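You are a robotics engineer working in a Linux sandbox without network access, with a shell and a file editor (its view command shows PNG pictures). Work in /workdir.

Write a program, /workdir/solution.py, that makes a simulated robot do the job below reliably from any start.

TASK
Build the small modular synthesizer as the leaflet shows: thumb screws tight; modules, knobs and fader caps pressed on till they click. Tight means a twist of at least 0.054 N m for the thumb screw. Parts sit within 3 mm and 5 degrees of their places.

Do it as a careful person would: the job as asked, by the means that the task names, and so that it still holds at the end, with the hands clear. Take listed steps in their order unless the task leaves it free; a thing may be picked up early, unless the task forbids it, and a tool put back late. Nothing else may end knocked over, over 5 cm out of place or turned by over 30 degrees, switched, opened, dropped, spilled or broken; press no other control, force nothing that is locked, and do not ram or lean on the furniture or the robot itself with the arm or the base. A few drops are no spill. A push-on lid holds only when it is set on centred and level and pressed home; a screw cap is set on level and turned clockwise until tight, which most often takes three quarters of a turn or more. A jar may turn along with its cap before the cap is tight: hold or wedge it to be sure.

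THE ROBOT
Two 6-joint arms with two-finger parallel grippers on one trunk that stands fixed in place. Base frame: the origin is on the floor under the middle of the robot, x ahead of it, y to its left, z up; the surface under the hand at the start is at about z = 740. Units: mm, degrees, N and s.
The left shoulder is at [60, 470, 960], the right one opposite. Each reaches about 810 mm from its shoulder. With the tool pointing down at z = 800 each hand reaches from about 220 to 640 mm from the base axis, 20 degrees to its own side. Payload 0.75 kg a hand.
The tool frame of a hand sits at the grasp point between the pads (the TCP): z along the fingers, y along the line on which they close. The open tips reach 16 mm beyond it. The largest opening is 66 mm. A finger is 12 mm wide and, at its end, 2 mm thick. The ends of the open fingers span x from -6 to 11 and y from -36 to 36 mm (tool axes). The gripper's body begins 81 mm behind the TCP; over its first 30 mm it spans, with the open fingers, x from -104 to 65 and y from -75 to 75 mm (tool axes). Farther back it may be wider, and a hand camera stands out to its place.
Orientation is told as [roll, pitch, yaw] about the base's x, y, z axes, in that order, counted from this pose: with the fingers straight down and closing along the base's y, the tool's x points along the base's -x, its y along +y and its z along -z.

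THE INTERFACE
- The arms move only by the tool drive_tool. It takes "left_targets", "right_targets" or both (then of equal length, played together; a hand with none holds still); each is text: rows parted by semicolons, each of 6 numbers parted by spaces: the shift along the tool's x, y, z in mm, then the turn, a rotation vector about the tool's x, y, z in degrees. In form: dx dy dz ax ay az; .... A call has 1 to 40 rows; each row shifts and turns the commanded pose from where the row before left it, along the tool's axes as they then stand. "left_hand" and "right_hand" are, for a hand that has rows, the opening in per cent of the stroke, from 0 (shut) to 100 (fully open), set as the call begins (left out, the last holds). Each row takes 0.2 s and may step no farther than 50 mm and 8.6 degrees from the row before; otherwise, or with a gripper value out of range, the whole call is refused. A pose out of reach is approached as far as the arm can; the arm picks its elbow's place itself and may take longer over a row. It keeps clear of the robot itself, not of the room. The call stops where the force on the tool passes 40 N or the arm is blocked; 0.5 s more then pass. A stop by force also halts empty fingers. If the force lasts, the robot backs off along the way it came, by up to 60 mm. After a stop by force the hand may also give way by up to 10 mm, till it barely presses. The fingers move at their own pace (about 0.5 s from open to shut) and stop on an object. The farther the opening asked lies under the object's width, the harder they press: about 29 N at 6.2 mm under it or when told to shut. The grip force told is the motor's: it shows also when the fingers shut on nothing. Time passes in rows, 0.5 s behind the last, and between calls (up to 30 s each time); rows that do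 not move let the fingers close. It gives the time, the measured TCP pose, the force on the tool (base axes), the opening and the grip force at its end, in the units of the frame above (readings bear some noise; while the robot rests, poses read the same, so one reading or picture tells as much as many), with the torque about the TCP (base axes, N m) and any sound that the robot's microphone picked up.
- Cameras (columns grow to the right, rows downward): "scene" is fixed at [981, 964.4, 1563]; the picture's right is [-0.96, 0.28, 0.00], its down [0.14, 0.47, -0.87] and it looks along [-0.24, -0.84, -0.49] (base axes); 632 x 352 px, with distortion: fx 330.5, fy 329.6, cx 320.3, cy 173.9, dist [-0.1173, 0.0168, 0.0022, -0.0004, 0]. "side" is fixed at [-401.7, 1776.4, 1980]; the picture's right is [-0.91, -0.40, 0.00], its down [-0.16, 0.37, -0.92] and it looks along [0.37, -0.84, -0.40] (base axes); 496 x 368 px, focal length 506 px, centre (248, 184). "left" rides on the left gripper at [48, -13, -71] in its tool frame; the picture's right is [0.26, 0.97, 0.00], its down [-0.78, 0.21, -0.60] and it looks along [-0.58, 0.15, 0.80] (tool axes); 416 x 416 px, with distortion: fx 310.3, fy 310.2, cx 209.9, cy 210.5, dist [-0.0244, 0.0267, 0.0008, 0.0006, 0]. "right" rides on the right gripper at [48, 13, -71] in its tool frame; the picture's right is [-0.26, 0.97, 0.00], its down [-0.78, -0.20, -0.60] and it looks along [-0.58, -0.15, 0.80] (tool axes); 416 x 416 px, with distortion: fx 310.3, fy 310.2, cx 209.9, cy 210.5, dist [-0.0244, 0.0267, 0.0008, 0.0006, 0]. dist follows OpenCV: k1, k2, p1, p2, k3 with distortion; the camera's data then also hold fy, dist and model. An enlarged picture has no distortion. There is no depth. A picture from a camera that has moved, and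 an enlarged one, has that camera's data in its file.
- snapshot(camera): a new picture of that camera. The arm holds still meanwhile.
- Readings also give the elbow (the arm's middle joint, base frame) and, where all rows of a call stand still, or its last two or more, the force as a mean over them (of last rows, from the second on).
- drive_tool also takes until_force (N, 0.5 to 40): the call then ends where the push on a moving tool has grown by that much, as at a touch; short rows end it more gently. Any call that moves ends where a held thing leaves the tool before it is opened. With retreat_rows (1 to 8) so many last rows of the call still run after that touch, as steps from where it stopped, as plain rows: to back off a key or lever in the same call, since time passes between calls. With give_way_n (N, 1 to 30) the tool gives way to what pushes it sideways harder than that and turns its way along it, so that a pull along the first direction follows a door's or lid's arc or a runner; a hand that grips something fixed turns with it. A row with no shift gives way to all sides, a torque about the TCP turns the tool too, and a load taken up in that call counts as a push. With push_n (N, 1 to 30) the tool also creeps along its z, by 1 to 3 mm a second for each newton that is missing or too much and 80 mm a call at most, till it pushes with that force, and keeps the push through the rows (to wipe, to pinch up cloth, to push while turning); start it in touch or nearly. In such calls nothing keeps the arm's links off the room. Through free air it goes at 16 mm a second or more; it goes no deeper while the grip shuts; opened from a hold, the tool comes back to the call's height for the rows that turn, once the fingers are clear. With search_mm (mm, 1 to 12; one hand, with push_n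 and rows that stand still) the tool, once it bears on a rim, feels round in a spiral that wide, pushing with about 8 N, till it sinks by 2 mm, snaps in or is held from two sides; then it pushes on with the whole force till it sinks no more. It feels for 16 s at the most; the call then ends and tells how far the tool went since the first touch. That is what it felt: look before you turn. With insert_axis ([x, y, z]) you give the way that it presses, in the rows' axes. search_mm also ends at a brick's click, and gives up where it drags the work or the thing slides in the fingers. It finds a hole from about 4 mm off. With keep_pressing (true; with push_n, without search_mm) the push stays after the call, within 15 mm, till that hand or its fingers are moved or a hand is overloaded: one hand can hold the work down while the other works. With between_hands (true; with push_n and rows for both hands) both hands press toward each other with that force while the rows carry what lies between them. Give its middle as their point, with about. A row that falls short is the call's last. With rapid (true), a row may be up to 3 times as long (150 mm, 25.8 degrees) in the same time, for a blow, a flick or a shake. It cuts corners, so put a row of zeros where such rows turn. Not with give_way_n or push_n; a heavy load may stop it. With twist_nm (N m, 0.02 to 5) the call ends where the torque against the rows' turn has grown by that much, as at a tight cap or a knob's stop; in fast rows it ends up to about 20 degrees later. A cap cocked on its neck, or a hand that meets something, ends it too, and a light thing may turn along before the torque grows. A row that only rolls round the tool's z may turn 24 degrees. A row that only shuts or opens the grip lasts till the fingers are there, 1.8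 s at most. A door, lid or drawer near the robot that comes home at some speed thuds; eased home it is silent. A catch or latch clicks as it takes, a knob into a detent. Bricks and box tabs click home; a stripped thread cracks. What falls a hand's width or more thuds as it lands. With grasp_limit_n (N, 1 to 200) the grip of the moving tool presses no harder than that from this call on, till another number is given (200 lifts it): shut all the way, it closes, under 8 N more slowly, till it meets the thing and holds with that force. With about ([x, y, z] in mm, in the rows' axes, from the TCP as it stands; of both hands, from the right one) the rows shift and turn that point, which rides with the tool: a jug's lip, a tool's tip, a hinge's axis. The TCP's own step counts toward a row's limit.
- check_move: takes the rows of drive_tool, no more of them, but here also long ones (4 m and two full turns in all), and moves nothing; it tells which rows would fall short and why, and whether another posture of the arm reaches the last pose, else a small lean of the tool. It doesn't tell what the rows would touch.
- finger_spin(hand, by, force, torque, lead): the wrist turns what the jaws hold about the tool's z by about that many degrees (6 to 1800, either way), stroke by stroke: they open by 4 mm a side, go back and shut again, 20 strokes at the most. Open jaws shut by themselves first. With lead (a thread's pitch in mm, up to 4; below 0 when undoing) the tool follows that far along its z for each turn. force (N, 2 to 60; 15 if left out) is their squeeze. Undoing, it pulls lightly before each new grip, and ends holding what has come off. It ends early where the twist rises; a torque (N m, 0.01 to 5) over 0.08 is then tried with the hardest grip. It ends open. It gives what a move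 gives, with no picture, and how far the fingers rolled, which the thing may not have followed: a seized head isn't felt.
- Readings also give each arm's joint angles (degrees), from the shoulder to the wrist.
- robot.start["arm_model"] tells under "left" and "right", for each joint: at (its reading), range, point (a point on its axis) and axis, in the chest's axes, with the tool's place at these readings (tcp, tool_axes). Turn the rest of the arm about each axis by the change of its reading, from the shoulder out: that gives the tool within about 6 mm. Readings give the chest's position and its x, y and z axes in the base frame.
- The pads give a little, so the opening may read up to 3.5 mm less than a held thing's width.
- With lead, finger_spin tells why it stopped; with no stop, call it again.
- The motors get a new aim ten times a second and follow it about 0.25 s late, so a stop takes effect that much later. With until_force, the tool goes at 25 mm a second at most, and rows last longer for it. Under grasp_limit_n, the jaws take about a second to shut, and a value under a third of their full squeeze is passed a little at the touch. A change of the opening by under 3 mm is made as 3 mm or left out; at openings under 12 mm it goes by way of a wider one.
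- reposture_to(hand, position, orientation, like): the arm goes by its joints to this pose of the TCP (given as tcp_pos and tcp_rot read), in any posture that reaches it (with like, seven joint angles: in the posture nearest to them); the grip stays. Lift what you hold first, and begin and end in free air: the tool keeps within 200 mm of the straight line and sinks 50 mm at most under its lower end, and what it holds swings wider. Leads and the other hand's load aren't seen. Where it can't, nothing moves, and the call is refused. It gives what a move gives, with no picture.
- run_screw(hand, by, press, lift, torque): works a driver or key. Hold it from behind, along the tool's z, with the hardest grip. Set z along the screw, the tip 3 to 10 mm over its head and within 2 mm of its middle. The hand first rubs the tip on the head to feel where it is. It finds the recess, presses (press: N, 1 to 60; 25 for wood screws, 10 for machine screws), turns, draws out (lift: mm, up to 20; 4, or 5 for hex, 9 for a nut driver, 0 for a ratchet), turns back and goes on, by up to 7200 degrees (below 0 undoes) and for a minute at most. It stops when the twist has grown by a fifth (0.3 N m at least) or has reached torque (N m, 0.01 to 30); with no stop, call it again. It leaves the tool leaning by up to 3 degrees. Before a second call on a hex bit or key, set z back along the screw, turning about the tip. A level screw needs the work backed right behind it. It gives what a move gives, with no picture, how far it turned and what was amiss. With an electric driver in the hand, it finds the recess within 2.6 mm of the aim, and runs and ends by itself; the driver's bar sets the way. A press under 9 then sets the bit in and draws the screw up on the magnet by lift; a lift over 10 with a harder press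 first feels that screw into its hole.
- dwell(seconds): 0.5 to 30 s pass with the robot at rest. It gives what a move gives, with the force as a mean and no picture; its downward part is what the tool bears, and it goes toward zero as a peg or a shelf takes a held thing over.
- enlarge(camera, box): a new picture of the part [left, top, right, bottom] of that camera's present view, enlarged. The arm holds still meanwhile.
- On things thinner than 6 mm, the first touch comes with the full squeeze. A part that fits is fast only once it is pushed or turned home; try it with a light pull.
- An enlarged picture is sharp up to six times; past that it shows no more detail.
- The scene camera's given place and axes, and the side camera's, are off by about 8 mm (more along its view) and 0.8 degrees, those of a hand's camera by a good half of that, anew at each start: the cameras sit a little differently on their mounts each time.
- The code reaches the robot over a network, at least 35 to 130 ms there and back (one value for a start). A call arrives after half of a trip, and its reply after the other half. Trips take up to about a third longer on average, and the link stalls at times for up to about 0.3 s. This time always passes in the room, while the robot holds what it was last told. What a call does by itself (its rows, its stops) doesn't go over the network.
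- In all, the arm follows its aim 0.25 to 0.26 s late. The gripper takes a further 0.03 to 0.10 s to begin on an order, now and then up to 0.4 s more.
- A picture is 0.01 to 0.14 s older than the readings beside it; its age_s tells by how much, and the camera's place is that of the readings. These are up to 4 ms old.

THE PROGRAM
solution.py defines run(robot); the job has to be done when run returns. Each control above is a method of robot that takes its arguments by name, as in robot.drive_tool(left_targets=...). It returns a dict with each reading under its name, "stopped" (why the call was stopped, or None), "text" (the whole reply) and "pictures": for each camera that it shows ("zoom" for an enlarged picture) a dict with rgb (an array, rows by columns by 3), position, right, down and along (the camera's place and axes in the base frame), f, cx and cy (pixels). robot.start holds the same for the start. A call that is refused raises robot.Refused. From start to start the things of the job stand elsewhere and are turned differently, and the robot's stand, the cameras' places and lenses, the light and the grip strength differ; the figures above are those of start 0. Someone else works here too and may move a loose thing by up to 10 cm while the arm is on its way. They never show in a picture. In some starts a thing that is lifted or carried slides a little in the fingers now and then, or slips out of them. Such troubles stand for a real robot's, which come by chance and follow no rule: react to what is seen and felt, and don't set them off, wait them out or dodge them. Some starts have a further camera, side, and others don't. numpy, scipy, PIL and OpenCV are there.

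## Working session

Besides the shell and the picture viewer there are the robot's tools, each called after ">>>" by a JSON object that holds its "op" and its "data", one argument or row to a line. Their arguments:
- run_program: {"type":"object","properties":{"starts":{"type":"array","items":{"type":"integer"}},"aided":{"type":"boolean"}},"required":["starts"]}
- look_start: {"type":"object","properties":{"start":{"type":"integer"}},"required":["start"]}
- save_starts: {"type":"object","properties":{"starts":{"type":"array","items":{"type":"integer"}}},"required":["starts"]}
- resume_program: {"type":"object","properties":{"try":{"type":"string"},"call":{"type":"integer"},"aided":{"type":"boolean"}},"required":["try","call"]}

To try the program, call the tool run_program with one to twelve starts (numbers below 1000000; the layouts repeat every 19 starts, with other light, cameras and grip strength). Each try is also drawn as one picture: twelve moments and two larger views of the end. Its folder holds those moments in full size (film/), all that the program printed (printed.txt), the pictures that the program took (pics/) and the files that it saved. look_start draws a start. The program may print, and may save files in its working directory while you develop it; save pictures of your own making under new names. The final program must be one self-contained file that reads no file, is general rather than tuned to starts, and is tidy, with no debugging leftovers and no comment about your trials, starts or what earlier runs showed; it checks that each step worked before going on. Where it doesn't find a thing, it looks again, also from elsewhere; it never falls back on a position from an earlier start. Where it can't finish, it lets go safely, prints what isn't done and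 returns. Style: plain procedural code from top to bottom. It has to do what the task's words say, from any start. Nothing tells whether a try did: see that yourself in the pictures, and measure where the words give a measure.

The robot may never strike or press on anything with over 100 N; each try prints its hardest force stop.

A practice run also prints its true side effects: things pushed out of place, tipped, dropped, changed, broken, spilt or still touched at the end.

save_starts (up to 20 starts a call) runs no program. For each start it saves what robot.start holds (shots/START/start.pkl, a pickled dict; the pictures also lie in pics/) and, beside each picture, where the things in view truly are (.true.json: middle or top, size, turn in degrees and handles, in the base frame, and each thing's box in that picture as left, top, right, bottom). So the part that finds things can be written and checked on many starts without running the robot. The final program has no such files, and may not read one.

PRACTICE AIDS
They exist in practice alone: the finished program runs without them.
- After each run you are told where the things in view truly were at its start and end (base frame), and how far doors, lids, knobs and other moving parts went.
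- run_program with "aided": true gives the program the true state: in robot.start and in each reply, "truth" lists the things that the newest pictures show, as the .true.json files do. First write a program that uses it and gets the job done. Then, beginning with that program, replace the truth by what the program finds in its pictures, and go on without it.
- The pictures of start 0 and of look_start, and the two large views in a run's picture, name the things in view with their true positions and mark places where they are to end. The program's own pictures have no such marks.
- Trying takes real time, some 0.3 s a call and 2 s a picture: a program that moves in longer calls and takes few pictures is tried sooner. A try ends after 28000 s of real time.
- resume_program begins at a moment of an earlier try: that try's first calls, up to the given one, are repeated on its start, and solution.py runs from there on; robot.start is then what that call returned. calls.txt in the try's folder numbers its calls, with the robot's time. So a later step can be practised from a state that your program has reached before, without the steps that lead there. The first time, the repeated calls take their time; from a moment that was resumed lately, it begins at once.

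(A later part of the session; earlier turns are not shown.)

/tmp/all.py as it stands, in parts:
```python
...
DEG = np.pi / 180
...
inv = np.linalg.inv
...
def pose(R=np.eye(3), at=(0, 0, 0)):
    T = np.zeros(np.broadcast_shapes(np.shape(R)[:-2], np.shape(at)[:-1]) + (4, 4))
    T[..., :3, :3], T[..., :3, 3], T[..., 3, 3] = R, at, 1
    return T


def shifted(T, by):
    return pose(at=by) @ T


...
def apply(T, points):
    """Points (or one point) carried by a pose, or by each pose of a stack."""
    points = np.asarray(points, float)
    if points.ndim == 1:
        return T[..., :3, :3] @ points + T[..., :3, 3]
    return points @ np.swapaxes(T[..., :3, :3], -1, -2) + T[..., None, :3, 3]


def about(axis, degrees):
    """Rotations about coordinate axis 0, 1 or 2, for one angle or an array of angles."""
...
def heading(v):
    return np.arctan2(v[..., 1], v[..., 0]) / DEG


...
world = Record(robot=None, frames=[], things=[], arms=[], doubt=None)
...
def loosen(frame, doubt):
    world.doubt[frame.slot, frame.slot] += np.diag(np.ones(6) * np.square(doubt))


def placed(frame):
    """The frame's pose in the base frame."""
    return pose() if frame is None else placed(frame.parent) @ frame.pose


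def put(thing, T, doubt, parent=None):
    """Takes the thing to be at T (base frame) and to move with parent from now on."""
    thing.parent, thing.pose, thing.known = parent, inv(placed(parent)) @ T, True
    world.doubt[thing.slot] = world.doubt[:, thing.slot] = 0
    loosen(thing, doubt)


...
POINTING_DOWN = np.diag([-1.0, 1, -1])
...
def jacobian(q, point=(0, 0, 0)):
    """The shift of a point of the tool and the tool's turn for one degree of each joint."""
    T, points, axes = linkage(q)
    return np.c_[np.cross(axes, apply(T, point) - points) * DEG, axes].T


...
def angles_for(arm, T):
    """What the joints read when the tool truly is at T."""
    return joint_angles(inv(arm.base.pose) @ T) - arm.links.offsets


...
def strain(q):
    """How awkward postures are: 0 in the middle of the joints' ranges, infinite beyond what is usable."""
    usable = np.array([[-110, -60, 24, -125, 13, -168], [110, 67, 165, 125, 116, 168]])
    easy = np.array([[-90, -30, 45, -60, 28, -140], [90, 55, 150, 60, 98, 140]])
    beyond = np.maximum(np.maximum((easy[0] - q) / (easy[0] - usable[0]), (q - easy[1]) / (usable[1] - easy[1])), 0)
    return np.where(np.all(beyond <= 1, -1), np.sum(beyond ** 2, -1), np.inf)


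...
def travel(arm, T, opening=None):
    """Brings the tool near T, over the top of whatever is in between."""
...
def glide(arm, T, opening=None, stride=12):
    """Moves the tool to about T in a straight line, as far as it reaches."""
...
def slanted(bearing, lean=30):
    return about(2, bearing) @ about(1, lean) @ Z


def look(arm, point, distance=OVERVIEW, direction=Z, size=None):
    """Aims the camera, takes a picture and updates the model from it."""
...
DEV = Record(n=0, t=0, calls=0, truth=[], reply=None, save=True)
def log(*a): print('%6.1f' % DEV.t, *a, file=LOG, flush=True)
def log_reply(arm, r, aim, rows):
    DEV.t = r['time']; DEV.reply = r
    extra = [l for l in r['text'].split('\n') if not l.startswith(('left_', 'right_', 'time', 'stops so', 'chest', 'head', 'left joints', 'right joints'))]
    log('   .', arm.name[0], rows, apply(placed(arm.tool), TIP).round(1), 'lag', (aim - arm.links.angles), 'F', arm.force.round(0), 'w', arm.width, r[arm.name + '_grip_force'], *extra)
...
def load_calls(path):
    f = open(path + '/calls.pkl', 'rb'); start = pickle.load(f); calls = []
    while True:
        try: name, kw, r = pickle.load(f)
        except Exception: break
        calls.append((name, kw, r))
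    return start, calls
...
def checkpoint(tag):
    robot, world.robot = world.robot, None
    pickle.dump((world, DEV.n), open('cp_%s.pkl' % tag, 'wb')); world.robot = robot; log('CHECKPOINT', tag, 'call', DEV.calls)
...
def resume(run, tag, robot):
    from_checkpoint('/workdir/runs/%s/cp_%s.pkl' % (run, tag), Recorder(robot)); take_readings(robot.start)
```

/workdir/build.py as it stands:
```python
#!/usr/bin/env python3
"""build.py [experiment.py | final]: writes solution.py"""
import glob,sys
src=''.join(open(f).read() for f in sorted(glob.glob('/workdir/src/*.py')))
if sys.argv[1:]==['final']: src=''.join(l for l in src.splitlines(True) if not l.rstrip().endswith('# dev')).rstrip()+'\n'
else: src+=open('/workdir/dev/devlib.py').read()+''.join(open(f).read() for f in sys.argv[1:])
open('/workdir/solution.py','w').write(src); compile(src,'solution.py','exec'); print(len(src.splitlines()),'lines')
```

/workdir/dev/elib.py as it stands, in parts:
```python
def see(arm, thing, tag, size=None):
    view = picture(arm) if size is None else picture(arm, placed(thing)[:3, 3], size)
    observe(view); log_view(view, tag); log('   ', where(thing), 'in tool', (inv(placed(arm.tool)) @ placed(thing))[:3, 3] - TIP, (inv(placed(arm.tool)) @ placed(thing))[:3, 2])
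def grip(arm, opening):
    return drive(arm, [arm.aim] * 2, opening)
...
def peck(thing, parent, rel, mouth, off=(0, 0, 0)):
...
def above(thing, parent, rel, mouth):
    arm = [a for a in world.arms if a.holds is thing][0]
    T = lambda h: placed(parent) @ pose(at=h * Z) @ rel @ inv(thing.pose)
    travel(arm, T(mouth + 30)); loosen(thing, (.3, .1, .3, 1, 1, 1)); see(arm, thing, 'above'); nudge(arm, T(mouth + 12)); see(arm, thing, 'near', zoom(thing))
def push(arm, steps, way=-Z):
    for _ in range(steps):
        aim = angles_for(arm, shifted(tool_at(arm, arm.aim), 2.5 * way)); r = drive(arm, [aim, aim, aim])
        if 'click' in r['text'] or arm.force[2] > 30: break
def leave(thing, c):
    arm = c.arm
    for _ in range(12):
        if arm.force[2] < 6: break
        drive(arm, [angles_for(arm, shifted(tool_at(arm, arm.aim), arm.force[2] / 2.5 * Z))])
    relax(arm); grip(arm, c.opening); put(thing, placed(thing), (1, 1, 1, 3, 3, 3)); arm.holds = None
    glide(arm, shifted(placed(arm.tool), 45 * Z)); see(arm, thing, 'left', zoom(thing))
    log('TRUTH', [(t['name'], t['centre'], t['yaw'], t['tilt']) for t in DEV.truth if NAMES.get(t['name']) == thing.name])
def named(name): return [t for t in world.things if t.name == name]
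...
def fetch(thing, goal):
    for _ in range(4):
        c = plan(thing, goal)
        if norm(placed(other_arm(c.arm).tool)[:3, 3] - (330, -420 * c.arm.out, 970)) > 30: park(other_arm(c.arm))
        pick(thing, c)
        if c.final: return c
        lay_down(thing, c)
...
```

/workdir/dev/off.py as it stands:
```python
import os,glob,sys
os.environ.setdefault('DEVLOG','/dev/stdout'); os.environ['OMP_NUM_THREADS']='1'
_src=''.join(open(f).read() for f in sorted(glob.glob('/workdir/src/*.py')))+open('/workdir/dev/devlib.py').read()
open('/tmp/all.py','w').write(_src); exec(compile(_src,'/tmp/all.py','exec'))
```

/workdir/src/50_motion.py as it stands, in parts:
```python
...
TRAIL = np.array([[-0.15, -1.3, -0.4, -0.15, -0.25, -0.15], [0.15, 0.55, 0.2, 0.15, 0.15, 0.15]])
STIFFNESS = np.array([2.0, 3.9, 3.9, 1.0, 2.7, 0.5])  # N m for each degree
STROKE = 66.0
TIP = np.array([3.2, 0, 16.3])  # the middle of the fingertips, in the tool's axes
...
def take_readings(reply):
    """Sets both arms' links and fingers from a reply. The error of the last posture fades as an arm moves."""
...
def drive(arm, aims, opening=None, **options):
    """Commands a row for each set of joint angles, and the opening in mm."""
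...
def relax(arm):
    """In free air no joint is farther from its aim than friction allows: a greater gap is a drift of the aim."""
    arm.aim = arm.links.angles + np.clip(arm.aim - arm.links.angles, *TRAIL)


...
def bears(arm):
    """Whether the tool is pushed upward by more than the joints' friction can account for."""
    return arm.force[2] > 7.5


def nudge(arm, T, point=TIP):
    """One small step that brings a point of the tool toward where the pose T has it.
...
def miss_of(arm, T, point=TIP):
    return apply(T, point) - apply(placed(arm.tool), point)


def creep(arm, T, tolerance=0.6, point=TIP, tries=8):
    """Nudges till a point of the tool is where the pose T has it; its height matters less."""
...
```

```bash
cd /workdir; L=runs/019_start19/log.txt; grep -E "PECK|click|GRIP|TRUTH|CHECK|plan|stopped|LAID|DRAG|drag|CASE" $L | cut -c1-230
```

```text
   0.0 plan cheek [ 443.3 -249.7  772.4] yaw 0.2 tilt 0.5 cost 0.1 checks 9 r [ 443. -250.  772.] lean 0/0 op 13 > r [455. -95. 771.] lean 0/0 op 13
 250.1 GRIP 14.9 16
 270.8 PECK cheek (0, 0, 0) at mouth [ 1.21 -1.21] end [-0.31 -0.35 14.69  0.05  1.2   0.17] [2. 1. 8.]
 291.4 PECK cheek (0, 0, 0) at mouth [0.06 0.91] end [-0.44 -0.27 -1.48  0.24  0.87  0.19] [-1.  0. 11.]
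 296.1 TRUTH [('walnut cheek', [451.0, -99.0, 771.0], 88.0, 0), ('walnut cheek', [496.0, -256.0, 772.0], 0.0, 0)]
 296.1 plan cheek [ 502.8 -251.4  772.8] yaw -0.5 tilt 1.4 cost 2.1 checks 8 r [ 503. -251.  773.] lean 1/-0 op 13 > r [280.  45. 763.] lean 0/0 op 13 > l [280.  45. 763.] lean 0/0 op 13 > l [465. 188. 771.] lean 0/0 op 13
 312.6 GRIP 14.9 16
 322.2 LAID [-0.22  0.5   0.82  1.28  0.02 -0.22]
 325.7 TRUTH [('walnut cheek', [451.0, -99.0, 771.0], 88.0, 0), ('walnut cheek', [274.0, 40.0, 763.0], -1.0, 0)]
 325.7 plan cheek [279.3  45.3 764.1] yaw -0.2 tilt 0.3 cost 0.1 checks 6 l [279.  45. 764.] lean 0/0 op 13 > l [465. 188. 771.] lean 0/0 op 13
 340.3 GRIP 15.2 16
 366.4 PECK cheek (0, 0, 0) at mouth [-0.79  0.13] end [-0.24  1.08  9.8   0.08 -0.75  0.19] [-1.  9.  9.]
 380.6 PECK cheek (0, 0, 0) at mouth [-1.18 -1.07] end [-0.54  4.84 11.5   0.25 -1.94  0.3 ] [-5.  3.  8.]
 395.4 PECK cheek (0, 0, 0) at mouth [-0.67  1.16] end [-0.52  1.4  12.56  0.34 -0.49  0.15] [-0.  4.  8.]
 404.0 PECK cheek (0, 0, 0) at mouth [0.52 1.96] end [ 0.52  1.96 19.06  1.41 -0.56  0.09] [-1.  4. 10.]
 407.7 TRUTH [('walnut cheek', [449.0, -101.0, 771.0], 87.0, 0), ('walnut cheek', [462.0, 179.0, 771.0], -93.0, 0)]
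 407.7 CHECKPOINT cheeks call 146
 407.7 DRAG 1.2771164507205162e-07
 418.0 DRAG 5.549059793513099e-08
 432.5    drag [array([-11.23,  -3.29,  -0.  ]), array([-9.09, -0.95, -1.63])] [13.2 12.6  0.5]
 434.2    drag [array([-1.98, -1.88, -0.06]), array([-2.87, -0.22, -1.14])] [12.  12.3 -0.2]
 435.8    drag [array([-2.32, -1.11, -0.31]), array([-1.98,  0.02, -0.84])] [ 9.   8.  -0.6]
 437.4    drag [array([-4.93, -0.69, -0.1 ]), array([-2.57, -0.04, -0.56])] [10.5 10.6  0.6]
 439.1    drag [array([-1.75, -0.48, -0.34]), array([-2.13, -0.57, -0.34])] [ 9.3 10.9 -0.3]
 440.8    drag [array([-4.  , -0.14, -0.07]), array([-0.99, -0.26, -0.48])] [ 8.  11.8 -0.6]
 442.4    drag [array([-3.58, -0.17, -0.23]), array([-0.79, -0.08, -0.28])] [ 7.  10.8  0.9]
 444.0    drag [array([-2.64, -0.17, -0.58]), array([-0.46, -0.11, -0.76])] [-0.5  0.1  0.2]
 458.5 CASE [ 8.48  0.81 -0.03  0.   -0.   -0.05]
 458.5 CHECKPOINT dragged call 176
 458.5 plan white module [399.6 336.  777.3] yaw 0.3 tilt 0.1 cost 1.2 checks 2 l [400. 336. 777.] lean 10/0 op 13 > l [293. -77. 786.] lean 10/0 op 13
 468.9 GRIP 11.2 10.4
 487.4 PECK white module [0.  2.5 0. ] at mouth [0.29 2.62] end [-0.25  2.35 11.67  1.3   0.28 -0.01] [-7. 13.  9.]
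 503.8 PECK white module [2.5 0.  0. ] at mouth [ 1.53 -0.27] end [ 3.61  0.58 -0.6   0.44 -0.66 -0.16] [  8. -11.  12.]
 512.5 PECK white module [0.  1.5 0. ] at mouth [1.08 1.23] end [ 1.56  1.88 11.18  1.48  0.74  0.  ] [-5.  8.  9.]
 520.7 PECK white module [1.5 0.  0. ] at mouth None end [ 1.98  2.09 11.77  0.81 -0.69  0.14] [  8. -14.  15.]
 534.0 PECK white module (0, 0, 0) at mouth [-0.09 -0.08] end [-0.05 -0.49 -0.68  0.91  0.46 -0.26] [  8. -17.   8.]
 550.3 TRUTH [('output module', [287.0, -81.0, 784.0], -89.0, 0)]
 550.3 plan green module [261.8 336.1 776.8] yaw 0.6 tilt 0.6 cost 0.2 checks 2 l [262. 336. 777.] lean 1/0 op 13 > l [295. -28. 785.] lean 1/-0 op 13
 561.5 GRIP 11.2 10.4
 579.5 PECK green module (0, 0, 0) at mouth [0.53 1.49] end [ 0.66  1.51 10.76  1.13 -0.91  0.1 ] [  8. -13.   9.]
 597.0 PECK green module (0, 0, 0) at mouth [-1.16 -0.27] end [ 0.66  0.61 -1.41  0.44 -2.14  0.02] [  6. -13.  10.]
 612.9 TRUTH [('mixer module', [288.0, -33.0, 784.0], -90.0, 0)]
 617.0 CHECKPOINT modules call 321
```

```bash
cd /workdir
L=runs/019_start19/log.txt; awk '$1>=353 && $1<=367 || $1>=533 && $1<=551 || $1>=596 && $1<=608' $L | grep -v "REL" | cut -c1-150; python3 - <<'EOF'
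exec(open('/workdir/dev/off.py').read())
s,c=load_calls('/workdir/runs/019_start19')
print(set(k for n,kw,r in c for k in r))
print([r['text'] for n,kw,r in c if n=='drive_tool'][-12])
EOF
```

```text
 353.4    . l 2 [467.2 192.3 805.6] lag [-0.22  0.47 -0.17 -0.75  0.27  0.82] F [2. 1. 1.] w 14.9 32.7
 354.4    . l 2 [466.1 192.8 806. ] lag [-0.59  0.39 -0.14  0.27 -0.37 -0.06] F [-4.  5.  1.] w 14.9 33.1
 355.5    . l 2 [465.6 192.2 805.4] lag [-0.4   0.32 -0.13  0.17 -0.63  0.07] F [0. 4. 3.] w 14.9 33.4
 356.6    . l 2 [466.3 192.5 804.8] lag [-0.28  0.27 -0.31 -0.47 -0.18  0.47] F [4. 3. 3.] w 15.2 33.6
 357.8    . l 3 [465.9 192.  806. ] lag [-0.48 -1.21 -0.58  0.41 -0.08 -0.36] F [14. -3. -7.] w 15.2 33.2
 358.8    . l 2 [465.8 192.  805.8] lag [-0.16 -1.06 -0.5  -0.64 -0.25  0.57] F [10. -1. -3.] w 15.2 32.3
 359.9    . l 2 [465.9 192.  806.1] lag [-0.26 -0.86 -0.37 -0.39 -0.44  0.28] F [ 6.  2. -6.] w 15.2 33.1
 361.1    . l 3 [466.4 191.  804.6] lag [-0.23  0.62 -0.33 -0.21 -0.25 -0.13] F [-4.  9.  6.] w 15.2 33.0
 362.1    . l 2 [466.4 190.9 803.8] lag [-0.32  0.73 -0.26  0.07 -0.44 -0.36] F [-8. 12.  7.] w 15.2 33.3
 363.1    . l 2 [465.8 190.6 797.6] lag [-0.32  0.22 -0.2   0.39 -0.11 -0.49] F [0. 7. 5.] w 15.2 32.9
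 364.2    . l 2 [466.  190.5 797.3] lag [-0.09  0.45 -0.18 -0.45 -0.12 -0.03] F [0. 8. 5.] w 15.2 33.0
 365.4    . l 2 [466.7 190.4 796.1] lag [-0.06  0.74 -0.14 -0.5  -0.24  0.45] F [-3.  9.  7.] w 15.2 32.6
 366.4    . l 2 [466.7 190.  795.3] lag [-0.08  0.85 -0.07 -0.3  -0.36  0.42] F [-1.  9.  9.] w 15.2 32.9
 366.4 PECK cheek (0, 0, 0) at mouth [-0.79  0.13] end [-0.24  1.08  9.8   0.08 -0.75  0.19] [-1.  9.  9.]
 533.0    . l 2 [343.4 -78.2 794.8] lag [ 0.29 -0.29  0.52 -0.09 -0.97 -0.05] F [-8. 17. -2.] w 11.2 32.8
 534.0    . l 2 [344.1 -78.3 792. ] lag [ 0.06  0.15 -0.    0.45 -0.35 -0.5 ] F [  8. -17.   8.] w 11.2 33.0
 534.0 PECK white module (0, 0, 0) at mouth [-0.09 -0.08] end [-0.05 -0.49 -0.68  0.91  0.46 -0.26] [  8. -17.   8.]
 535.2    . l 3 [344.2 -78.5 792.3] lag [ 0.06  0.36  0.11  0.44 -0.61 -0.49] F [-7. 11.  7.] w 11.2 33.1
 536.4    . l 3 [344.4 -78.5 792.3] lag [ 0.03  0.52  0.27  0.47 -0.89 -0.49] F [-7. 13.  8.] w 11.2 33.1
 537.7    . l 3 [344.7 -79.2 792. ] lag [ 0.04  0.56  0.61  0.45 -1.14 -0.76] F [-9. 16. 10.] w 11.2 33.6
 538.9    . l 3 [344.8 -79.6 791.9] lag [ 0.06  0.59  1.02  0.41 -1.53 -0.87] F [-9. 18. 13.] w 11.2 33.4
 540.1    . l 3 [345.  -80.1 791.7] lag [ 0.05  0.72  1.17  0.46 -1.7  -1.03] F [ 3. -5. 18.] w 11.2 32.8
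 541.3    . l 3 [345.  -80.2 791.6] lag [ 0.05  0.92  1.24  0.46 -1.93 -1.01] F [-4.  8. 19.] w 11.2 33.5
 542.5    . l 3 [345.  -80.3 791.4] lag [ 0.06  1.08  1.35  0.46 -2.18 -1.  ] F [-4.  7. 21.] w 11.2 32.9
 543.8    . l 3 [345.2 -80.3 791.4] lag [ 0.06  1.28  1.43  0.42 -2.45 -0.98] F [-8. 16. 24.] w 11.2 33.1
 543.8 view 116 pushed white_module:0.76 board:0.77 blue_knob:0.69 screw:0.67 screw:0.96 screw:0.95 screw:0.68
 543.8     white module [295.3 -77.9 783.3] yaw -90.7 tilt 1.1 in tool [  3.12 -49.64   6.44] [-0.16  0.01 -0.99]
 544.9    . l 1 [344.7 -79.6 791.2] lag [ 0.06  0.42  1.37  0.44 -1.66 -0.97] F [-11.  20.  14.] w 11.2 32.6
 545.7    . l 1 [344.4 -79.5 791.2] lag [ 0.07 -0.03  1.2   0.47 -1.11 -0.99] F [-8. 16.  8.] w 11.2 33.1
 546.5    . l 1 [344.4 -79.6 791.3] lag [ 0.08 -0.3   1.17  0.47 -0.82 -1.01] F [  6. -13.   8.] w 11.2 33.2
 547.4    . l 1 [344.1 -79.  792. ] lag [ 0.08 -0.54  1.19  0.46 -0.83 -0.72] F [-8. 15.  3.] w 11.2 32.9
 548.6    . l 2 [346.4 -77.8 791.9] lag [-0.09 -0.55  0.23 -0.05 -0.3  -0.16] F [-4.  6.  3.] w 23.2 0.1
 550.3    . l 5 [344.5 -73.  822.8] lag [-0.02 -2.15 -1.28 -0.04  0.3  -0.66] F [ 1. -3. -5.] w 23.2 0.0
 550.3 view 117 left case:1.00 white_module:0.93 board:0.81 cheek:0.92 red_knob:0.45 blue_knob:0.15 blue_knob:0.74 yellow_knob:0.52 cap:0.35 screw:0.6
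 550.3     white module [295.1 -77.4 784.9] yaw -89.6 tilt 1.3 in tool [ -0.79 -49.77  38.  ] [-0.09  0.01 -1.  ]
 550.3 TRUTH [('output module', [287.0, -81.0, 784.0], -89.0, 0)]
 550.3 plan green module [261.8 336.1 776.8] yaw 0.6 tilt 0.6 cost 0.2 checks 2 l [262. 336. 777.] lean 1/0 op 13 > l [295. -28. 785.] lean 1/-0 op 13
 596.0    . l 2 [344.5 -28.9 791.2] lag [-0.08  0.04  0.64  0.13 -0.63 -0.11] F [  8. -13.   6.] w 11.2 33.2
 597.0    . l 2 [344.8 -29.3 791.3] lag [-0.07  0.64 -0.21  0.09  0.1  -0.29] F [  6. -13.  10.] w 11.2 33.7
 597.0 PECK green module (0, 0, 0) at mouth [-1.16 -0.27] end [ 0.66  0.61 -1.41  0.44 -2.14  0.02] [  6. -13.  10.]
 598.2    . l 3 [344.9 -29.3 791.1] lag [-0.06  0.87 -0.2   0.06 -0.09 -0.18] F [ 2. -3. 11.] w 11.2 33.1
 599.5    . l 3 [344.9 -29.5 791.2] lag [-0.07  1.08 -0.11  0.08 -0.35 -0.19] F [-0.  1. 13.] w 11.2 33.5
 600.7    . l 3 [345.  -29.5 791. ] lag [-0.05  1.28 -0.05  0.02 -0.57 -0.18] F [-1.  2. 15.] w 11.2 32.9
 601.9    . l 3 [345.1 -29.9 791.1] lag [-0.04  1.45  0.11 -0.01 -0.84 -0.37] F [-9. 17. 18.] w 11.2 33.5
 603.1    . l 3 [345.1 -30.2 790.9] lag [-0.03  1.77 -0.05 -0.   -0.86 -0.37] F [-1.  1. 22.] w 11.2 33.2
 604.4    . l 3 [345.2 -30.3 791. ] lag [-0.02  1.99  0.01 -0.02 -1.1  -0.47] F [-9. 16. 23.] w 11.2 32.9
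 605.6    . l 3 [345.3 -30.3 791. ] lag [-0.02  2.21  0.07 -0.03 -1.37 -0.51] F [-9. 17. 25.] w 11.2 32.5
 606.8    . l 3 [345.4 -30.4 790.9] lag [-0.03  2.41  0.15 -0.02 -1.63 -0.57] F [-2.  4. 29.] w 11.2 32.8
 606.8 view 123 pushed case:1.00 green_module:0.88 white_module:0.78 board:0.85 screw:0.63 screw:0.95 screw:0.51
 606.8     green module [295.4 -28.8 783.4] yaw -90.8 tilt 2.0 in tool [  1.26 -49.79   6.73] [ 0.02  0.01 -1.  ]
{'text', 'right_moment', 'right_elbow', 'right_mean force', 'left_tcp_pos', 'stopped', 'left_mean force', 'right_grip_force', 'left_grip_force', 'left_tcp_rot', 'chest axes', 'right_joint angles', 'left_elbow', 'chest position', 'pictures', 'time', 'right_tcp_rot', 'taken', 'left_moment', 'left_gripper_width', 'left_joint angles', 'right_gripper_width', 'truth', 'right_ft_force', 'left_ft_force', "left joints allow a turn about the tool's z of", 'right_tcp_pos', "right joints allow a turn about the tool's z of"}
time: 600.7
left_tcp_pos: [339.3, -39.6, 804.1]
left_tcp_rot: [-1.2, -2.5, -87.6]
left_ft_force: [-1.5, 2.3, 16.0]
left_mean force: [-1.24, 1.91, 14.61]
left_moment: [0.58, 0.53, -0.04]
left_gripper_width: 11.2
left_grip_force: 32.9
left_joint angles: [60.5, 56.9, 0.0, 46.7, 2.2, 74.8, -27.7]
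left_elbow: [200.0, 222.9, 1074.0]
right_tcp_pos: [320.5, -420.1, 979.0]
right_tcp_rot: [2.3, -1.6, 2.5]
right_ft_force: [1.0, 0.4, 0.5]
right_mean force: [-0.04, -0.42, -0.41]
right_moment: [0.02, -0.03, 0.05]
right_gripper_width: 66.0
right_grip_force: 0.1
right_joint angles: [9.2, -16.6, 0.0, 123.2, 2.2, 71.6, 6.0]
right_elbow: [31.8, -475.0, 1264.9]
left joints allow a turn about the tool's z of: [140.0, -200.0]
chest position: [-0.1, 0.2, 960.0]
chest axes: [[1.0, 0.0, 0.0002], [0.0, 1.0, -0.0001], [-0.0002, 0.0001, 1.0]]
```

```bash
cd /workdir
grep -hE "^ *[0-9.]+ +\. " runs/019_start19/log.txt | sed -E 's/.* w [0-9.]+ [-0-9.]+//' | sort | uniq -c | cut -c1-200
python3 - <<'EOF'
p='/workdir/src/50_motion.py'; s=open(p).read()
s=s.replace("[2.0, 3.9, 3.9, 1.0, 2.7, 0.5]","[0.75, 4.6, 4.0, 1.4, 0.65, 0.2]"); open(p,'w').write(s)
p='/workdir/dev/elib.py'; s=open(p).read()
a=s.index('def push('); b=s.index('def leave(')
s=s[:a]+'''def give(arm, force, point=TIP):
    return jacobian(arm.links.angles + arm.links.offsets, point)[:3].T @ force / (1000 * DEG * STIFFNESS)
def push(arm, most=31, point=TIP):
    for _ in range(14):
        aim = arm.aim + give(arm, -3.5 * Z, point); r = drive(arm, [aim, aim, aim])
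        if 'click' in r['text'] or arm.force[2] > most or r['stopped']: break
def ease(arm):
    if bears(arm): drive(arm, np.linspace(arm.aim, arm.links.angles, 3)[1:])
    relax(arm)
def press(arm, thing, at):
    p = apply(placed(thing), at); T = pose(about(2, heading(placed(world.case)[:3, 0]) + np.array([0, 180, 90, -90])) @ POINTING_DOWN, p) @ pose(at=-TIP)
    T = T[np.argmin(strain(angles_for(arm, T)))]
    travel(arm, shifted(T, 35 * Z), 0)
    for h in (20, 10, 4, *np.arange(1, -9, -2)):
        nudge(arm, shifted(T, h * Z))
        if bears(arm): break
    log('TOUCH', miss_of(arm, T)); push(arm); log('PRESSED', miss_of(arm, T), arm.force); ease(arm); glide(arm, shifted(T, 40 * Z))
'''+s[b:]
a=s.index('    for _ in range(12):\n        if arm.force[2] < 6'); b=s.index('grip(arm, c.opening); put(thing, placed(thing), (1, 1')
s=s[:a]+'    ease(arm); '+s[b:]
open(p,'w').write(s)
EOF
cat > dev/e4.py <<'EOF'
def run(robot):
    resume('019_start19', 'modules', robot)
    case = world.case; white = named('white module')[0]; green = named('green module')[0]
    press(world.right, white, (0, 25, 0)); press(world.right, green, (0, 4, 0)); checkpoint('pressed')
    for thing, parent, at, mouth in (([t for t in named('screw') if placed(t)[2, 2] > .9][0], white, (0, -57, 8.5), 10), (named('white knob')[0], white, (0, 4, 11), 12), ([t for t in named('cap') if placed(t)[2, 2] > .9][0], green, (0, 22, 11), 12)):
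        c = fetch(thing, placed(parent) @ pose(at=at)); arm = c.arm; rel = inv(placed(parent)) @ c.target
        above(thing, parent, rel, mouth); checkpoint('held_' + thing.family)
        for _ in range(5):
            if peck(thing, parent, rel, mouth) < mouth - 3: break
            creep(arm, shifted(placed(arm.tool), 10 * Z), 3); loosen(thing, (.5, .1, .5, 2, 5, 2)); see(arm, thing, 'again', 90)
        if thing.family != 'screw': push(arm, 22, thing.pose[:3, 3])
        loosen(thing, (.5, .1, 2, 2, 5, 2)); see(arm, thing, 'pushed', 90); checkpoint('seated_' + thing.family)
        if thing.family == 'screw':
            r = world.robot.finger_spin(hand='right', by=1080, force=15, torque=0.07, lead=1.0); take_readings(r); log_reply(arm, r, arm.aim, 0); arm.aim = arm.links.angles
        leave(thing, c)
        if thing.family != 'screw': press(arm, thing, 8 * Z)
    look(arm, placed(white)[:3, 3], 170, slanted(-90, 50), 170); log('TRUTH', [t for t in DEV.truth if abs(t['centre'][2] - 790) < 15])
EOF
python3 build.py dev/elib.py dev/e4.py
```

```text
    290 
1514 lines
```

>>> {"op": "resume_program", "data": {
  "try": "019_start19",
  "call": 478,
  "aided": true
}}

```text
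start 19: the program ran to its end; ended at 896 s after 186 calls; force stops 0; side effects: none; picture: runs/020_start19/film.png
truly, at the start (base frame, mm): small synthesizer case middle [456.0, 41.0, 762.0], turned -92.0 degrees; walnut cheek middle [438.0, -255.0, 772.0], turned 0.0 degrees; walnut cheek middle [498.0, -255.0, 772.0], turned 0.0 degrees; oscillator module middle [329.0, 330.0, 773.0], turned 0.0 degrees; filter module middle [462.0, 330.0, 773.0], turned 0.0 degrees; envelope module middle [526.0, 330.0, 773.0], turned 0.0 degrees; mixer module middle [260.0, 330.0, 773.0], turned 0.0 degrees; output module middle [398.0, 330.0, 773.0], turned 0.0 degrees; thumb screw middle [408.0, -211.0, 755.0], turned 62.0 degrees; thumb screw middle [352.0, -325.0, 755.0], turned 138.0 degrees; thumb screw middle [375.0, -255.0, 763.0], turned -90.0 degrees; thumb screw middle [375.0, -291.0, 763.0], turned -90.0 degrees; thumb screw middle [406.0, -294.0, 755.0], turned 37.0 degrees; red topped knob middle [265.0, -230.0, 757.0], turned -90.0 degrees; red topped knob middle [320.0, -280.0, 757.0], turned -90.0 degrees; blue topped knob middle [339.0, -368.0, 748.0], turned 80.0 degrees
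truly, at the end (base frame, mm): small synthesizer case middle [288.0, 21.0, 762.0], turned -91.0 degrees; walnut cheek middle [287.0, -119.0, 771.0], turned 90.0 degrees; walnut cheek middle [289.0, 162.0, 771.0], turned -91.0 degrees; oscillator module middle [329.0, 331.0, 773.0], turned 0.0 degrees; filter module middle [462.0, 330.0, 773.0], turned 0.0 degrees; envelope module middle [526.0, 330.0, 773.0], turned 0.0 degrees; mixer module middle [288.0, -33.0, 783.0], turned -89.0 degrees; output module middle [287.0, -81.0, 783.0], turned -90.0 degrees; thumb screw middle [230.0, -81.0, 793.0], turned 160.0 degrees; red topped knob middle [263.0, -230.0, 757.0], turned -90.0 degrees; white topped knob middle [291.0, -81.0, 796.0], turned -8.0 degrees; green fader cap middle [310.0, -32.0, 796.0], turned 90.0 degrees; knob board middle [378.0, -255.0, 750.0], turned -90.0 degrees; module holder middle [395.0, 331.0, 757.0], turned 0.0 degrees; red plug middle [671.0, 486.0, 751.0], turned 0.0 degrees; red patch lead middle [692.0, 380.0, 748.0]
```

```bash
cd /workdir; L=runs/020_start19/log.txt; grep -E "PECK|click|GRIP|TRUTH|CHECK|plan|stopped|TOUCH|PRESSED|in tool|roll" $L | cut -c1-330
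```

```text
 626.4 TOUCH [-1.52 -0.9  -1.12]
 632.6 PRESSED [-1.37 -0.71 -0.56] [ 2.22  1.86 32.57]
 641.6 TOUCH [-0.64 -1.33 -1.78]
 650.2 PRESSED [-0.48 -1.33 -1.  ] [ 0.1   1.5  32.38]
 652.9 CHECKPOINT pressed call 29
 652.9 plan screw [ 380.3 -250.1  769.3] yaw 0.6 tilt 1.9 cost 0.0 checks 2 r [ 380. -250.  769.] lean 2/0 op 13 > r [238. -78. 794.] lean 1/-0 op 13
 655.1     screw [ 380.3 -250.1  769.3] yaw 0.5 tilt 1.8 in tool [ 4.7  -3.75 46.44] [-0.01  0.01 -1.  ]
 662.3 GRIP 12.4 14
 662.3     screw [ 380.8 -249.7  769.1] yaw 0.5 tilt 1.3 in tool [ 1.44 -0.   -4.05] [ 0.05 -0.01 -1.  ]
 664.3     screw [ 384.5 -249.2  812.8] yaw 0.5 tilt 4.4 in tool [ 1.2   0.06 -3.99] [ 0.09 -0.02 -1.  ]
 666.9     screw [242.5 -78.5 834.9] yaw -59.7 tilt 1.1 in tool [ 1.28  0.02 -3.97] [ 0.09 -0.01 -1.  ]
 668.5     screw [237.5 -77.6 815.5] yaw -59.8 tilt 0.8 in tool [ 1.3   0.01 -3.92] [ 0.08 -0.01 -1.  ]
 668.5 CHECKPOINT held_screw call 44
 680.5 PECK screw (0, 0, 0) at mouth [ 0.58 -0.02] end [ 0.28  0.17  8.37 -0.42 -0.04  0.24] [-1. -2. 12.]
 682.0     screw [238.  -78.  813.2] yaw -59.2 tilt 0.5 in tool [ 1.33  0.01 -3.88] [ 0.07 -0.02 -1.  ]
 690.0 PECK screw (0, 0, 0) at mouth [-1.09  0.64] end [-0.9  -0.39  5.   -1.05  0.22  0.05] [-3. -4. 11.]
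 690.0     screw [237.3 -76.5 798.3] yaw -59.4 tilt 1.7 in tool [ 1.   -0.02 -3.46] [ 0.05 -0.02 -1.  ]
 690.0 CHECKPOINT seated_screw call 65
 753.3    . r 0 [237.2 -73.4 794.3] lag [  -0.51    0.25    0.95   -0.5    -1.53 -101.74] F [-3. -5.  2.] w 13.3 12.8 fingers rolled: 74.0 strokes: 5 stopped: the arm has no room for the strokes
 756.2     screw [237.8 -72.1 797.6] yaw -160.6 tilt 6.6 in tool [ 1.57  2.58 43.04] [ 0.06 -0.02 -1.  ]
 756.2 TRUTH [('thumb screw', [401.0, -181.0, 755.0], 57.0, 90), ('thumb screw', [230.0, -81.0, 793.0], 160.0, 0), ('thumb screw', [373.0, -291.0, 763.0], -90.0, 0)]
 756.2 plan white knob [ 262.6 -165.   756.9] yaw -0.0 tilt 0.6 cost 0.0 checks 2 r [ 263. -165.  757.] lean 1/0 op 13 > r [298. -77. 797.] lean 1/0 op 13
 760.4     white knob [ 262.5 -165.1  756.7] yaw -0.1 tilt 0.1 in tool [ 1.56 -1.93 44.38] [ 0.01  0.01 -1.  ]
 767.3 GRIP 16.4 18
 767.3     white knob [ 262.7 -165.2  756.5] yaw -0.1 tilt 0.4 in tool [-0.06 -0.04 -3.68] [ 0.03 -0.02 -1.  ]
 769.1     white knob [ 264.2 -166.2  800.8] yaw 0.1 tilt 0.8 in tool [ 0.01 -0.05 -3.71] [ 0.02 -0.02 -1.  ]
 774.8     white knob [300.2 -78.2 839.5] yaw -164.8 tilt 1.3 in tool [-0.07 -0.11 -3.46] [ 0.02 -0.01 -1.  ]
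 776.5     white knob [299.8 -76.  822.3] yaw -164.4 tilt 1.0 in tool [-0.11 -0.16 -3.34] [ 0.02 -0.01 -1.  ]
 776.5 CHECKPOINT held_knob call 84
 785.4 PECK white knob (0, 0, 0) at mouth [-1.15  0.85] end [-1.31  0.58 11.18  0.12  0.17  0.12] [-2. -3. 14.]
 788.9     white knob [299.3 -75.3 818.5] yaw -164.1 tilt 1.0 in tool [-0.08 -0.22 -3.42] [ 0.02 -0.01 -1.  ]
 806.8 PECK white knob (0, 0, 0) at mouth [ 1.12 -0.36] end [-0.37 -0.52 -0.42  0.18  0.26  0.03] [-3. -4. 11.]
 811.7     white knob [297.7 -76.7 795.4] yaw -164.4 tilt 1.3 in tool [-0.07 -0.24 -3.92] [ 0.02 -0.   -1.  ]
 811.7 CHECKPOINT seated_knob call 117
 816.0     white knob [297.6 -76.6 795.7] yaw -164.4 tilt 1.3 in tool [-2.05 -0.41 43.32] [ 0.02 -0.   -1.  ]
 816.0 TRUTH [('white topped knob', [291.0, -81.0, 796.0], -8.0, 0)]
 825.0 TOUCH [ 0.24 -0.45 -1.21]
 832.3 PRESSED [-0.28 -0.44 -0.92] [-1.2  -1.33 31.61]
 835.0 plan cap [ 325.2 -224.9  756.9] yaw 89.6 tilt 2.2 cost 0.0 checks 2 r [ 325. -225.  757.] lean 2/1 op 13 > r [317. -27. 796.] lean 1/0 op 13
 838.3     cap [ 325.2 -225.1  756.8] yaw 90.1 tilt 2.1 in tool [ 2.37 -5.44 48.96] [-0.01  0.02 -1.  ]
 848.7 GRIP 11.2 12
 848.7     cap [ 325.1 -225.5  756.9] yaw 89.9 tilt 1.6 in tool [-0.55 -0.12 -3.3 ] [ 0.02  0.01 -1.  ]
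 850.5     cap [ 326.4 -225.3  795.6] yaw 90.3 tilt 1.4 in tool [-0.71 -0.18 -3.33] [ 0.06  0.02 -1.  ]
 856.3     cap [317.5 -27.8 832.4] yaw -89.6 tilt 1.2 in tool [-1.04 -0.24 -3.12] [ 0.05  0.01 -1.  ]
 857.9     cap [317.  -27.8 819.1] yaw -88.7 tilt 0.6 in tool [-1.08 -0.26 -2.66] [ 0.05  0.   -1.  ]
 857.9 CHECKPOINT held_cap call 153
 866.4 PECK cap (0, 0, 0) at mouth [ 0.64 -1.19] end [ 0.02 -0.45 -0.08  0.97  0.    0.03] [-3. -3.  9.]
 871.3     cap [315.6 -27.4 793.8] yaw -89.6 tilt 3.2 in tool [-1.14 -0.32 -1.49] [ 0.02 -0.04 -1.  ]
 871.3 CHECKPOINT seated_cap call 166
 875.6     cap [316.  -27.6 793.7] yaw -90.4 tilt 4.0 in tool [-5.64 -2.45 42.75] [ 0.03 -0.05 -1.  ]
 875.6 TRUTH [('green fader cap', [310.0, -32.0, 796.0], 90.0, 0)]
 883.2 TOUCH [-0.55  0.77 -3.15]
 891.7 PRESSED [-0.78  0.77 -2.91] [-2.84 -5.51 33.37]
 895.6 TRUTH [{'name': 'mixer module', 'centre': [288.0, -33.0, 783.0], 'size': [46.0, 128.0, 42.0], 'yaw': -89.0, 'tilt': 0, 'foot_top_z': [762.0, 804.0]}, {'name': 'output module', 'centre': [287.0, -81.0, 783.0], 'size': [50.0, 128.0, 42.0], 'yaw': -90.0, 'tilt': 0, 'foot_top_z': [762.0, 804.0]}, {'name': 'thumb screw', 'cent
```

```bash
cd /workdir
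python3 - <<'EOF'
exec(open('/workdir/dev/off.py').read())
s,c=load_calls('/workdir/runs/020_start19')
std=set(c[0][2])
for i,(n,kw,r) in enumerate(c):
    ex={k:r[k] for k in r if k not in std and 'mean' not in k and 'allow' not in k}
    if ex and n not in('snapshot','enlarge'): print(i,n,ex)
    if n=='finger_spin': print(r['text']); print(c[i-2][2]['right_joint angles'],c[i-2][2]['right_tcp_rot'])
print([(t['name'],t['centre'],t['size'],t['foot_top_z'],t['tilt']) for t in c[-1][2]['truth']])
EOF
L=runs/020_start19/log.txt; awk '$1>=625 && $1<=633 || $1>=640 && $1<=651 || $1>=804 && $1<=812 || $1>=824 && $1<=833' $L | grep -v "REL" | cut -c1-110
```

```text
9 drive_tool {'heard': 'snap'}
20 drive_tool {'heard': 'snap'}
65 finger_spin {'fingers rolled': 74.0, 'strokes': 5}
time: 753.3
left_tcp_pos: [326.5, 412.0, 969.6]
left_tcp_rot: [-4.3, -1.5, 2.3]
left_ft_force: [-1.0, 0.2, 0.8]
left_mean force: [0.06, 0.09, 0.1]
left_moment: [0.0, 0.0, 0.02]
left_gripper_width: 66.0
left_grip_force: 0.2
left_joint angles: [9.4, -14.9, 0.0, 123.7, 4.2, 69.1, 10.2]
left_elbow: [40.9, 472.8, 1264.9]
right_tcp_pos: [229.9, -78.9, 810.3]
right_tcp_rot: [-5.7, -2.1, -113.2]
right_ft_force: [-1.9, -4.4, 0.7]
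right_mean force: [-3.14, -5.48, 1.69]
right_moment: [0.24, -0.17, -0.05]
right_gripper_width: 13.3
right_grip_force: 12.8
right_joint angles: [63.9, 29.0, 0.0, 99.0, 6.9, 54.5, 173.1]
right_elbow: [147.0, -293.1, 1194.0]
chest position: [0.1, 0.1, 960.0]
chest axes: [[1.0, 0.0, 0.0], [0.0, 1.0, 0.0], [0.0, 0.0, 1.0]]
fingers rolled: 74.0
strokes: 5
stopped: the arm has no room for the strokes
[63.4, 28.5, 0.0, 99.8, 6.8, 53.3, 71.0] [0.0, 5.5, -11.8]
115 drive_tool {'heard': 'snap'}
163 drive_tool {'heard': 'snap'}
[('small synthesizer case', [288.0, 21.0, 762.0], [298.0, 140.0, 44.0], [740.0, 784.0], 0), ('walnut cheek', [287.0, -119.0, 771.0], [16.0, 140.0, 46.0], [748.0, 794.0], 0), ('walnut cheek', [289.0, 162.0, 771.0], [16.0, 140.0, 46.0], [748.0, 794.0], 0), ('oscillator module', [329.0, 331.0, 773.0], [60.0, 128.0, 42.0], [752.0, 794.0], 0), ('filter module', [462.0, 330.0, 773.0], [46.0, 128.0, 42.0], [752.0, 794.0], 0), ('envelope module', [526.0, 330.0, 773.0], [50.0, 128.0, 42.0], [752.0, 794.0], 0), ('mixer module', [288.0, -33.0, 783.0], [46.0, 128.0, 42.0], [762.0, 804.0], 0), ('output module', [287.0, -81.0, 783.0], [50.0, 128.0, 42.0], [762.0, 804.0], 0), ('thumb screw', [230.0, -81.0, 793.0], [14.0, 14.0, 24.0], [781.0, 805.0], 0), ('red topped knob', [263.0, -230.0, 757.0], [18.0, 18.0, 16.0], [749.0, 765.0], 0), ('blue topped knob', [318.0, -180.0, 757.0], [18.0, 18.0, 16.0], [749.0, 765.0], 0), ('white topped knob', [291.0, -81.0, 796.0], [18.0, 18.0, 16.0], [788.0, 805.0], 0), ('green fader cap', [310.0, -32.0, 796.0], [12.0, 18.0, 16.0], [788.0, 805.0], 0), ('knob board', [378.0, -255.0, 750.0], [200.0, 290.0, 21.0], [740.0, 761.0], 0), ('module holder', [395.0, 331.0, 757.0], [330.0, 140.0, 34.0], [740.0, 774.0], 0), ('red plug', [671.0, 486.0, 751.0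], [12.0, 12.0, 50.0], [743.0, 759.0], 90)]
 625.4    . r 2 [321.  -77.6 787.2] lag [ 0.16  0.87 -0.08  0.41 -0.38 -0.38] F [-0. -2.  7.] w 0.0 23.2
 626.4    . r 2 [321.4 -76.3 786.8] lag [ 0.3   1.07 -0.09 -0.05 -0.21 -0.15] F [-1. -3. 14.] w 0.0 23.9
 626.4 TOUCH [-1.52 -0.9  -1.12]
 627.7    . r 3 [321.4 -76.4 786.7] lag [ 0.34  1.38  0.18 -0.15 -0.3  -0.06] F [-5. -9. 17.] w 0.0 23.9
 628.9    . r 3 [321.5 -76.4 786.7] lag [ 0.36  1.72  0.4  -0.16 -0.31 -0.15] F [-3. -7. 22.] w 0.0 23.7
 630.1    . r 3 [321.2 -76.3 786.2] lag [ 0.41  2.05  0.57 -0.43 -0.25  0.06] F [-2. -3. 24.] w 0.0 24.1 heard
 631.4    . r 3 [321.3 -76.5 786.3] lag [ 0.44  2.4   0.81 -0.42 -0.32  0.07] F [-3. -5. 26.] w 0.0 24.1
 632.6    . r 3 [321.3 -76.5 786.3] lag [ 0.43  2.85  0.82 -0.42 -0.05  0.07] F [ 2.  2. 33.] w 0.0 23.7
 632.6 PRESSED [-1.37 -0.71 -0.56] [ 2.22  1.86 32.57]
 640.6    . r 2 [299.5 -27.  787.5] lag [ 0.12  0.74  0.07  0.07  0.45 -0.11] F [-1. -2.  5.] w 0.0 24.1
 641.6    . r 2 [299.8 -26.8 787.1] lag [ 0.19  0.51  0.71 -0.1  -0.75  0.18] F [ 3.  7. 12.] w 0.0 24.3
 641.6 TOUCH [-0.64 -1.33 -1.78]
 642.9    . r 3 [299.4 -26.6 786.6] lag [ 0.16  1.08  0.45 -0.1  -0.12  0.21] F [ 2.  6. 13.] w 0.0 24.0 heard
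 644.1    . r 3 [299.6 -26.6 786.4] lag [ 0.17  1.46  0.65 -0.11 -0.06  0.28] F [ 3.  7. 16.] w 0.0 24.1
 645.3    . r 3 [299.5 -26.7 786.5] lag [ 0.15  1.9   0.77 -0.02  0.04  0.25] F [ 4.  9. 18.] w 0.0 23.6
 646.5    . r 3 [299.7 -26.6 786.4] lag [ 0.15  2.31  0.9  -0.    0.23  0.25] F [ 4.  8. 23.] w 0.0 23.4
 647.8    . r 3 [299.6 -26.7 786.3] lag [0.14 2.71 1.07 0.02 0.26 0.18] F [ 3.  7. 26.] w 0.0 23.0
 649.0    . r 3 [299.6 -26.8 786.3] lag [0.15 3.09 1.29 0.03 0.25 0.29] F [ 1.  3. 29.] w 0.0 23.5
 650.2    . r 3 [299.6 -26.8 786.3] lag [0.15 3.46 1.52 0.03 0.25 0.29] F [ 0.  2. 32.] w 0.0 23.9
 650.2 PRESSED [-0.48 -1.33 -1.  ] [ 0.1   1.5  32.38]
 804.8    . r 2 [297.7 -77.5 795.9] lag [-0.17  0.62 -0.05 -0.08 -0.58 -0.08] F [-2. -3.  2.] w 15.8 33.1
 805.8    . r 2 [297.9 -76.8 792.9] lag [-0.14  0.5   0.   -0.31 -0.29  0.22] F [-0. -0.  5.] w 15.8 32.7
 806.8    . r 2 [297.9 -76.7 792.7] lag [-0.12  0.77 -0.02 -0.35 -0.36  0.29] F [-3. -4. 11.] w 15.8 33.2
 806.8 PECK white knob (0, 0, 0) at mouth [ 1.12 -0.36] end [-0.37 -0.52 -0.42  0.18  0.26  0.03] [-3. -4. 11.
 808.1    . r 3 [298.  -76.6 792.6] lag [-0.18  1.1   0.21 -0.16 -0.3   0.26] F [-2. -3. 15.] w 15.8 33.1
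 809.3    . r 3 [298.  -76.6 792.6] lag [-0.27  1.44  0.42  0.09 -0.23  0.19] F [-2. -1. 18.] w 15.8 33.6
 810.5    . r 3 [298.2 -76.6 792.5] lag [-0.33  1.78  0.6   0.3  -0.12 -0.3 ] F [-3. -3. 19.] w 15.8 33.1
 811.7    . r 3 [297.8 -76.7 791.3] lag [-0.35  2.06  0.65  0.28  0.23 -0.2 ] F [ 0.  2. 22.] w 15.8 33.3 hear
 811.7 view 139 pushed finger_-1:0.73 green_module:0.60 white_module:0.89 white_knob:0.75 screw:0.35
 811.7     white knob [297.7 -76.7 795.4] yaw -164.4 tilt 1.3 in tool [-0.07 -0.24 -3.92] [ 0.02 -0.   -1.  ]
 811.7 CHECKPOINT seated_knob call 117
 825.0    . r 2 [297.2 -76.3 804.9] lag [-0.02  0.81  0.16 -0.33 -0.45 -0.1 ] F [-1. -3.  8.] w 0.0 25.9
 825.0 TOUCH [ 0.24 -0.45 -1.21]
 826.2    . r 3 [297.5 -76.2 804.8] lag [-0.08  1.14  0.36 -0.12 -0.39 -0.09] F [-5. -8. 11.] w 0.0 25.3
 827.4    . r 3 [297.5 -76.2 804.8] lag [-0.08  1.48  0.58 -0.11 -0.41 -0.09] F [-3. -6. 15.] w 0.0 25.2
 828.6    . r 3 [297.6 -76.2 804.8] lag [-0.08  1.82  0.8  -0.11 -0.43 -0.09] F [-4. -5. 18.] w 0.0 25.7
 829.9    . r 3 [297.6 -76.1 804.8] lag [-0.14  2.16  1.02  0.06 -0.43 -0.21] F [-4. -5. 22.] w 0.0 25.6
 831.1    . r 3 [297.8 -76.3 804.7] lag [-0.12  2.5   1.22  0.07 -0.45 -0.2 ] F [-2. -2. 27.] w 0.0 25.9
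 832.3    . r 3 [297.8 -76.3 804.6] lag [-0.12  2.83  1.44  0.08 -0.47 -0.2 ] F [-1. -1. 32.] w 0.0 26.1
 832.3 PRESSED [-0.28 -0.44 -0.92] [-1.2  -1.33 31.61]
```

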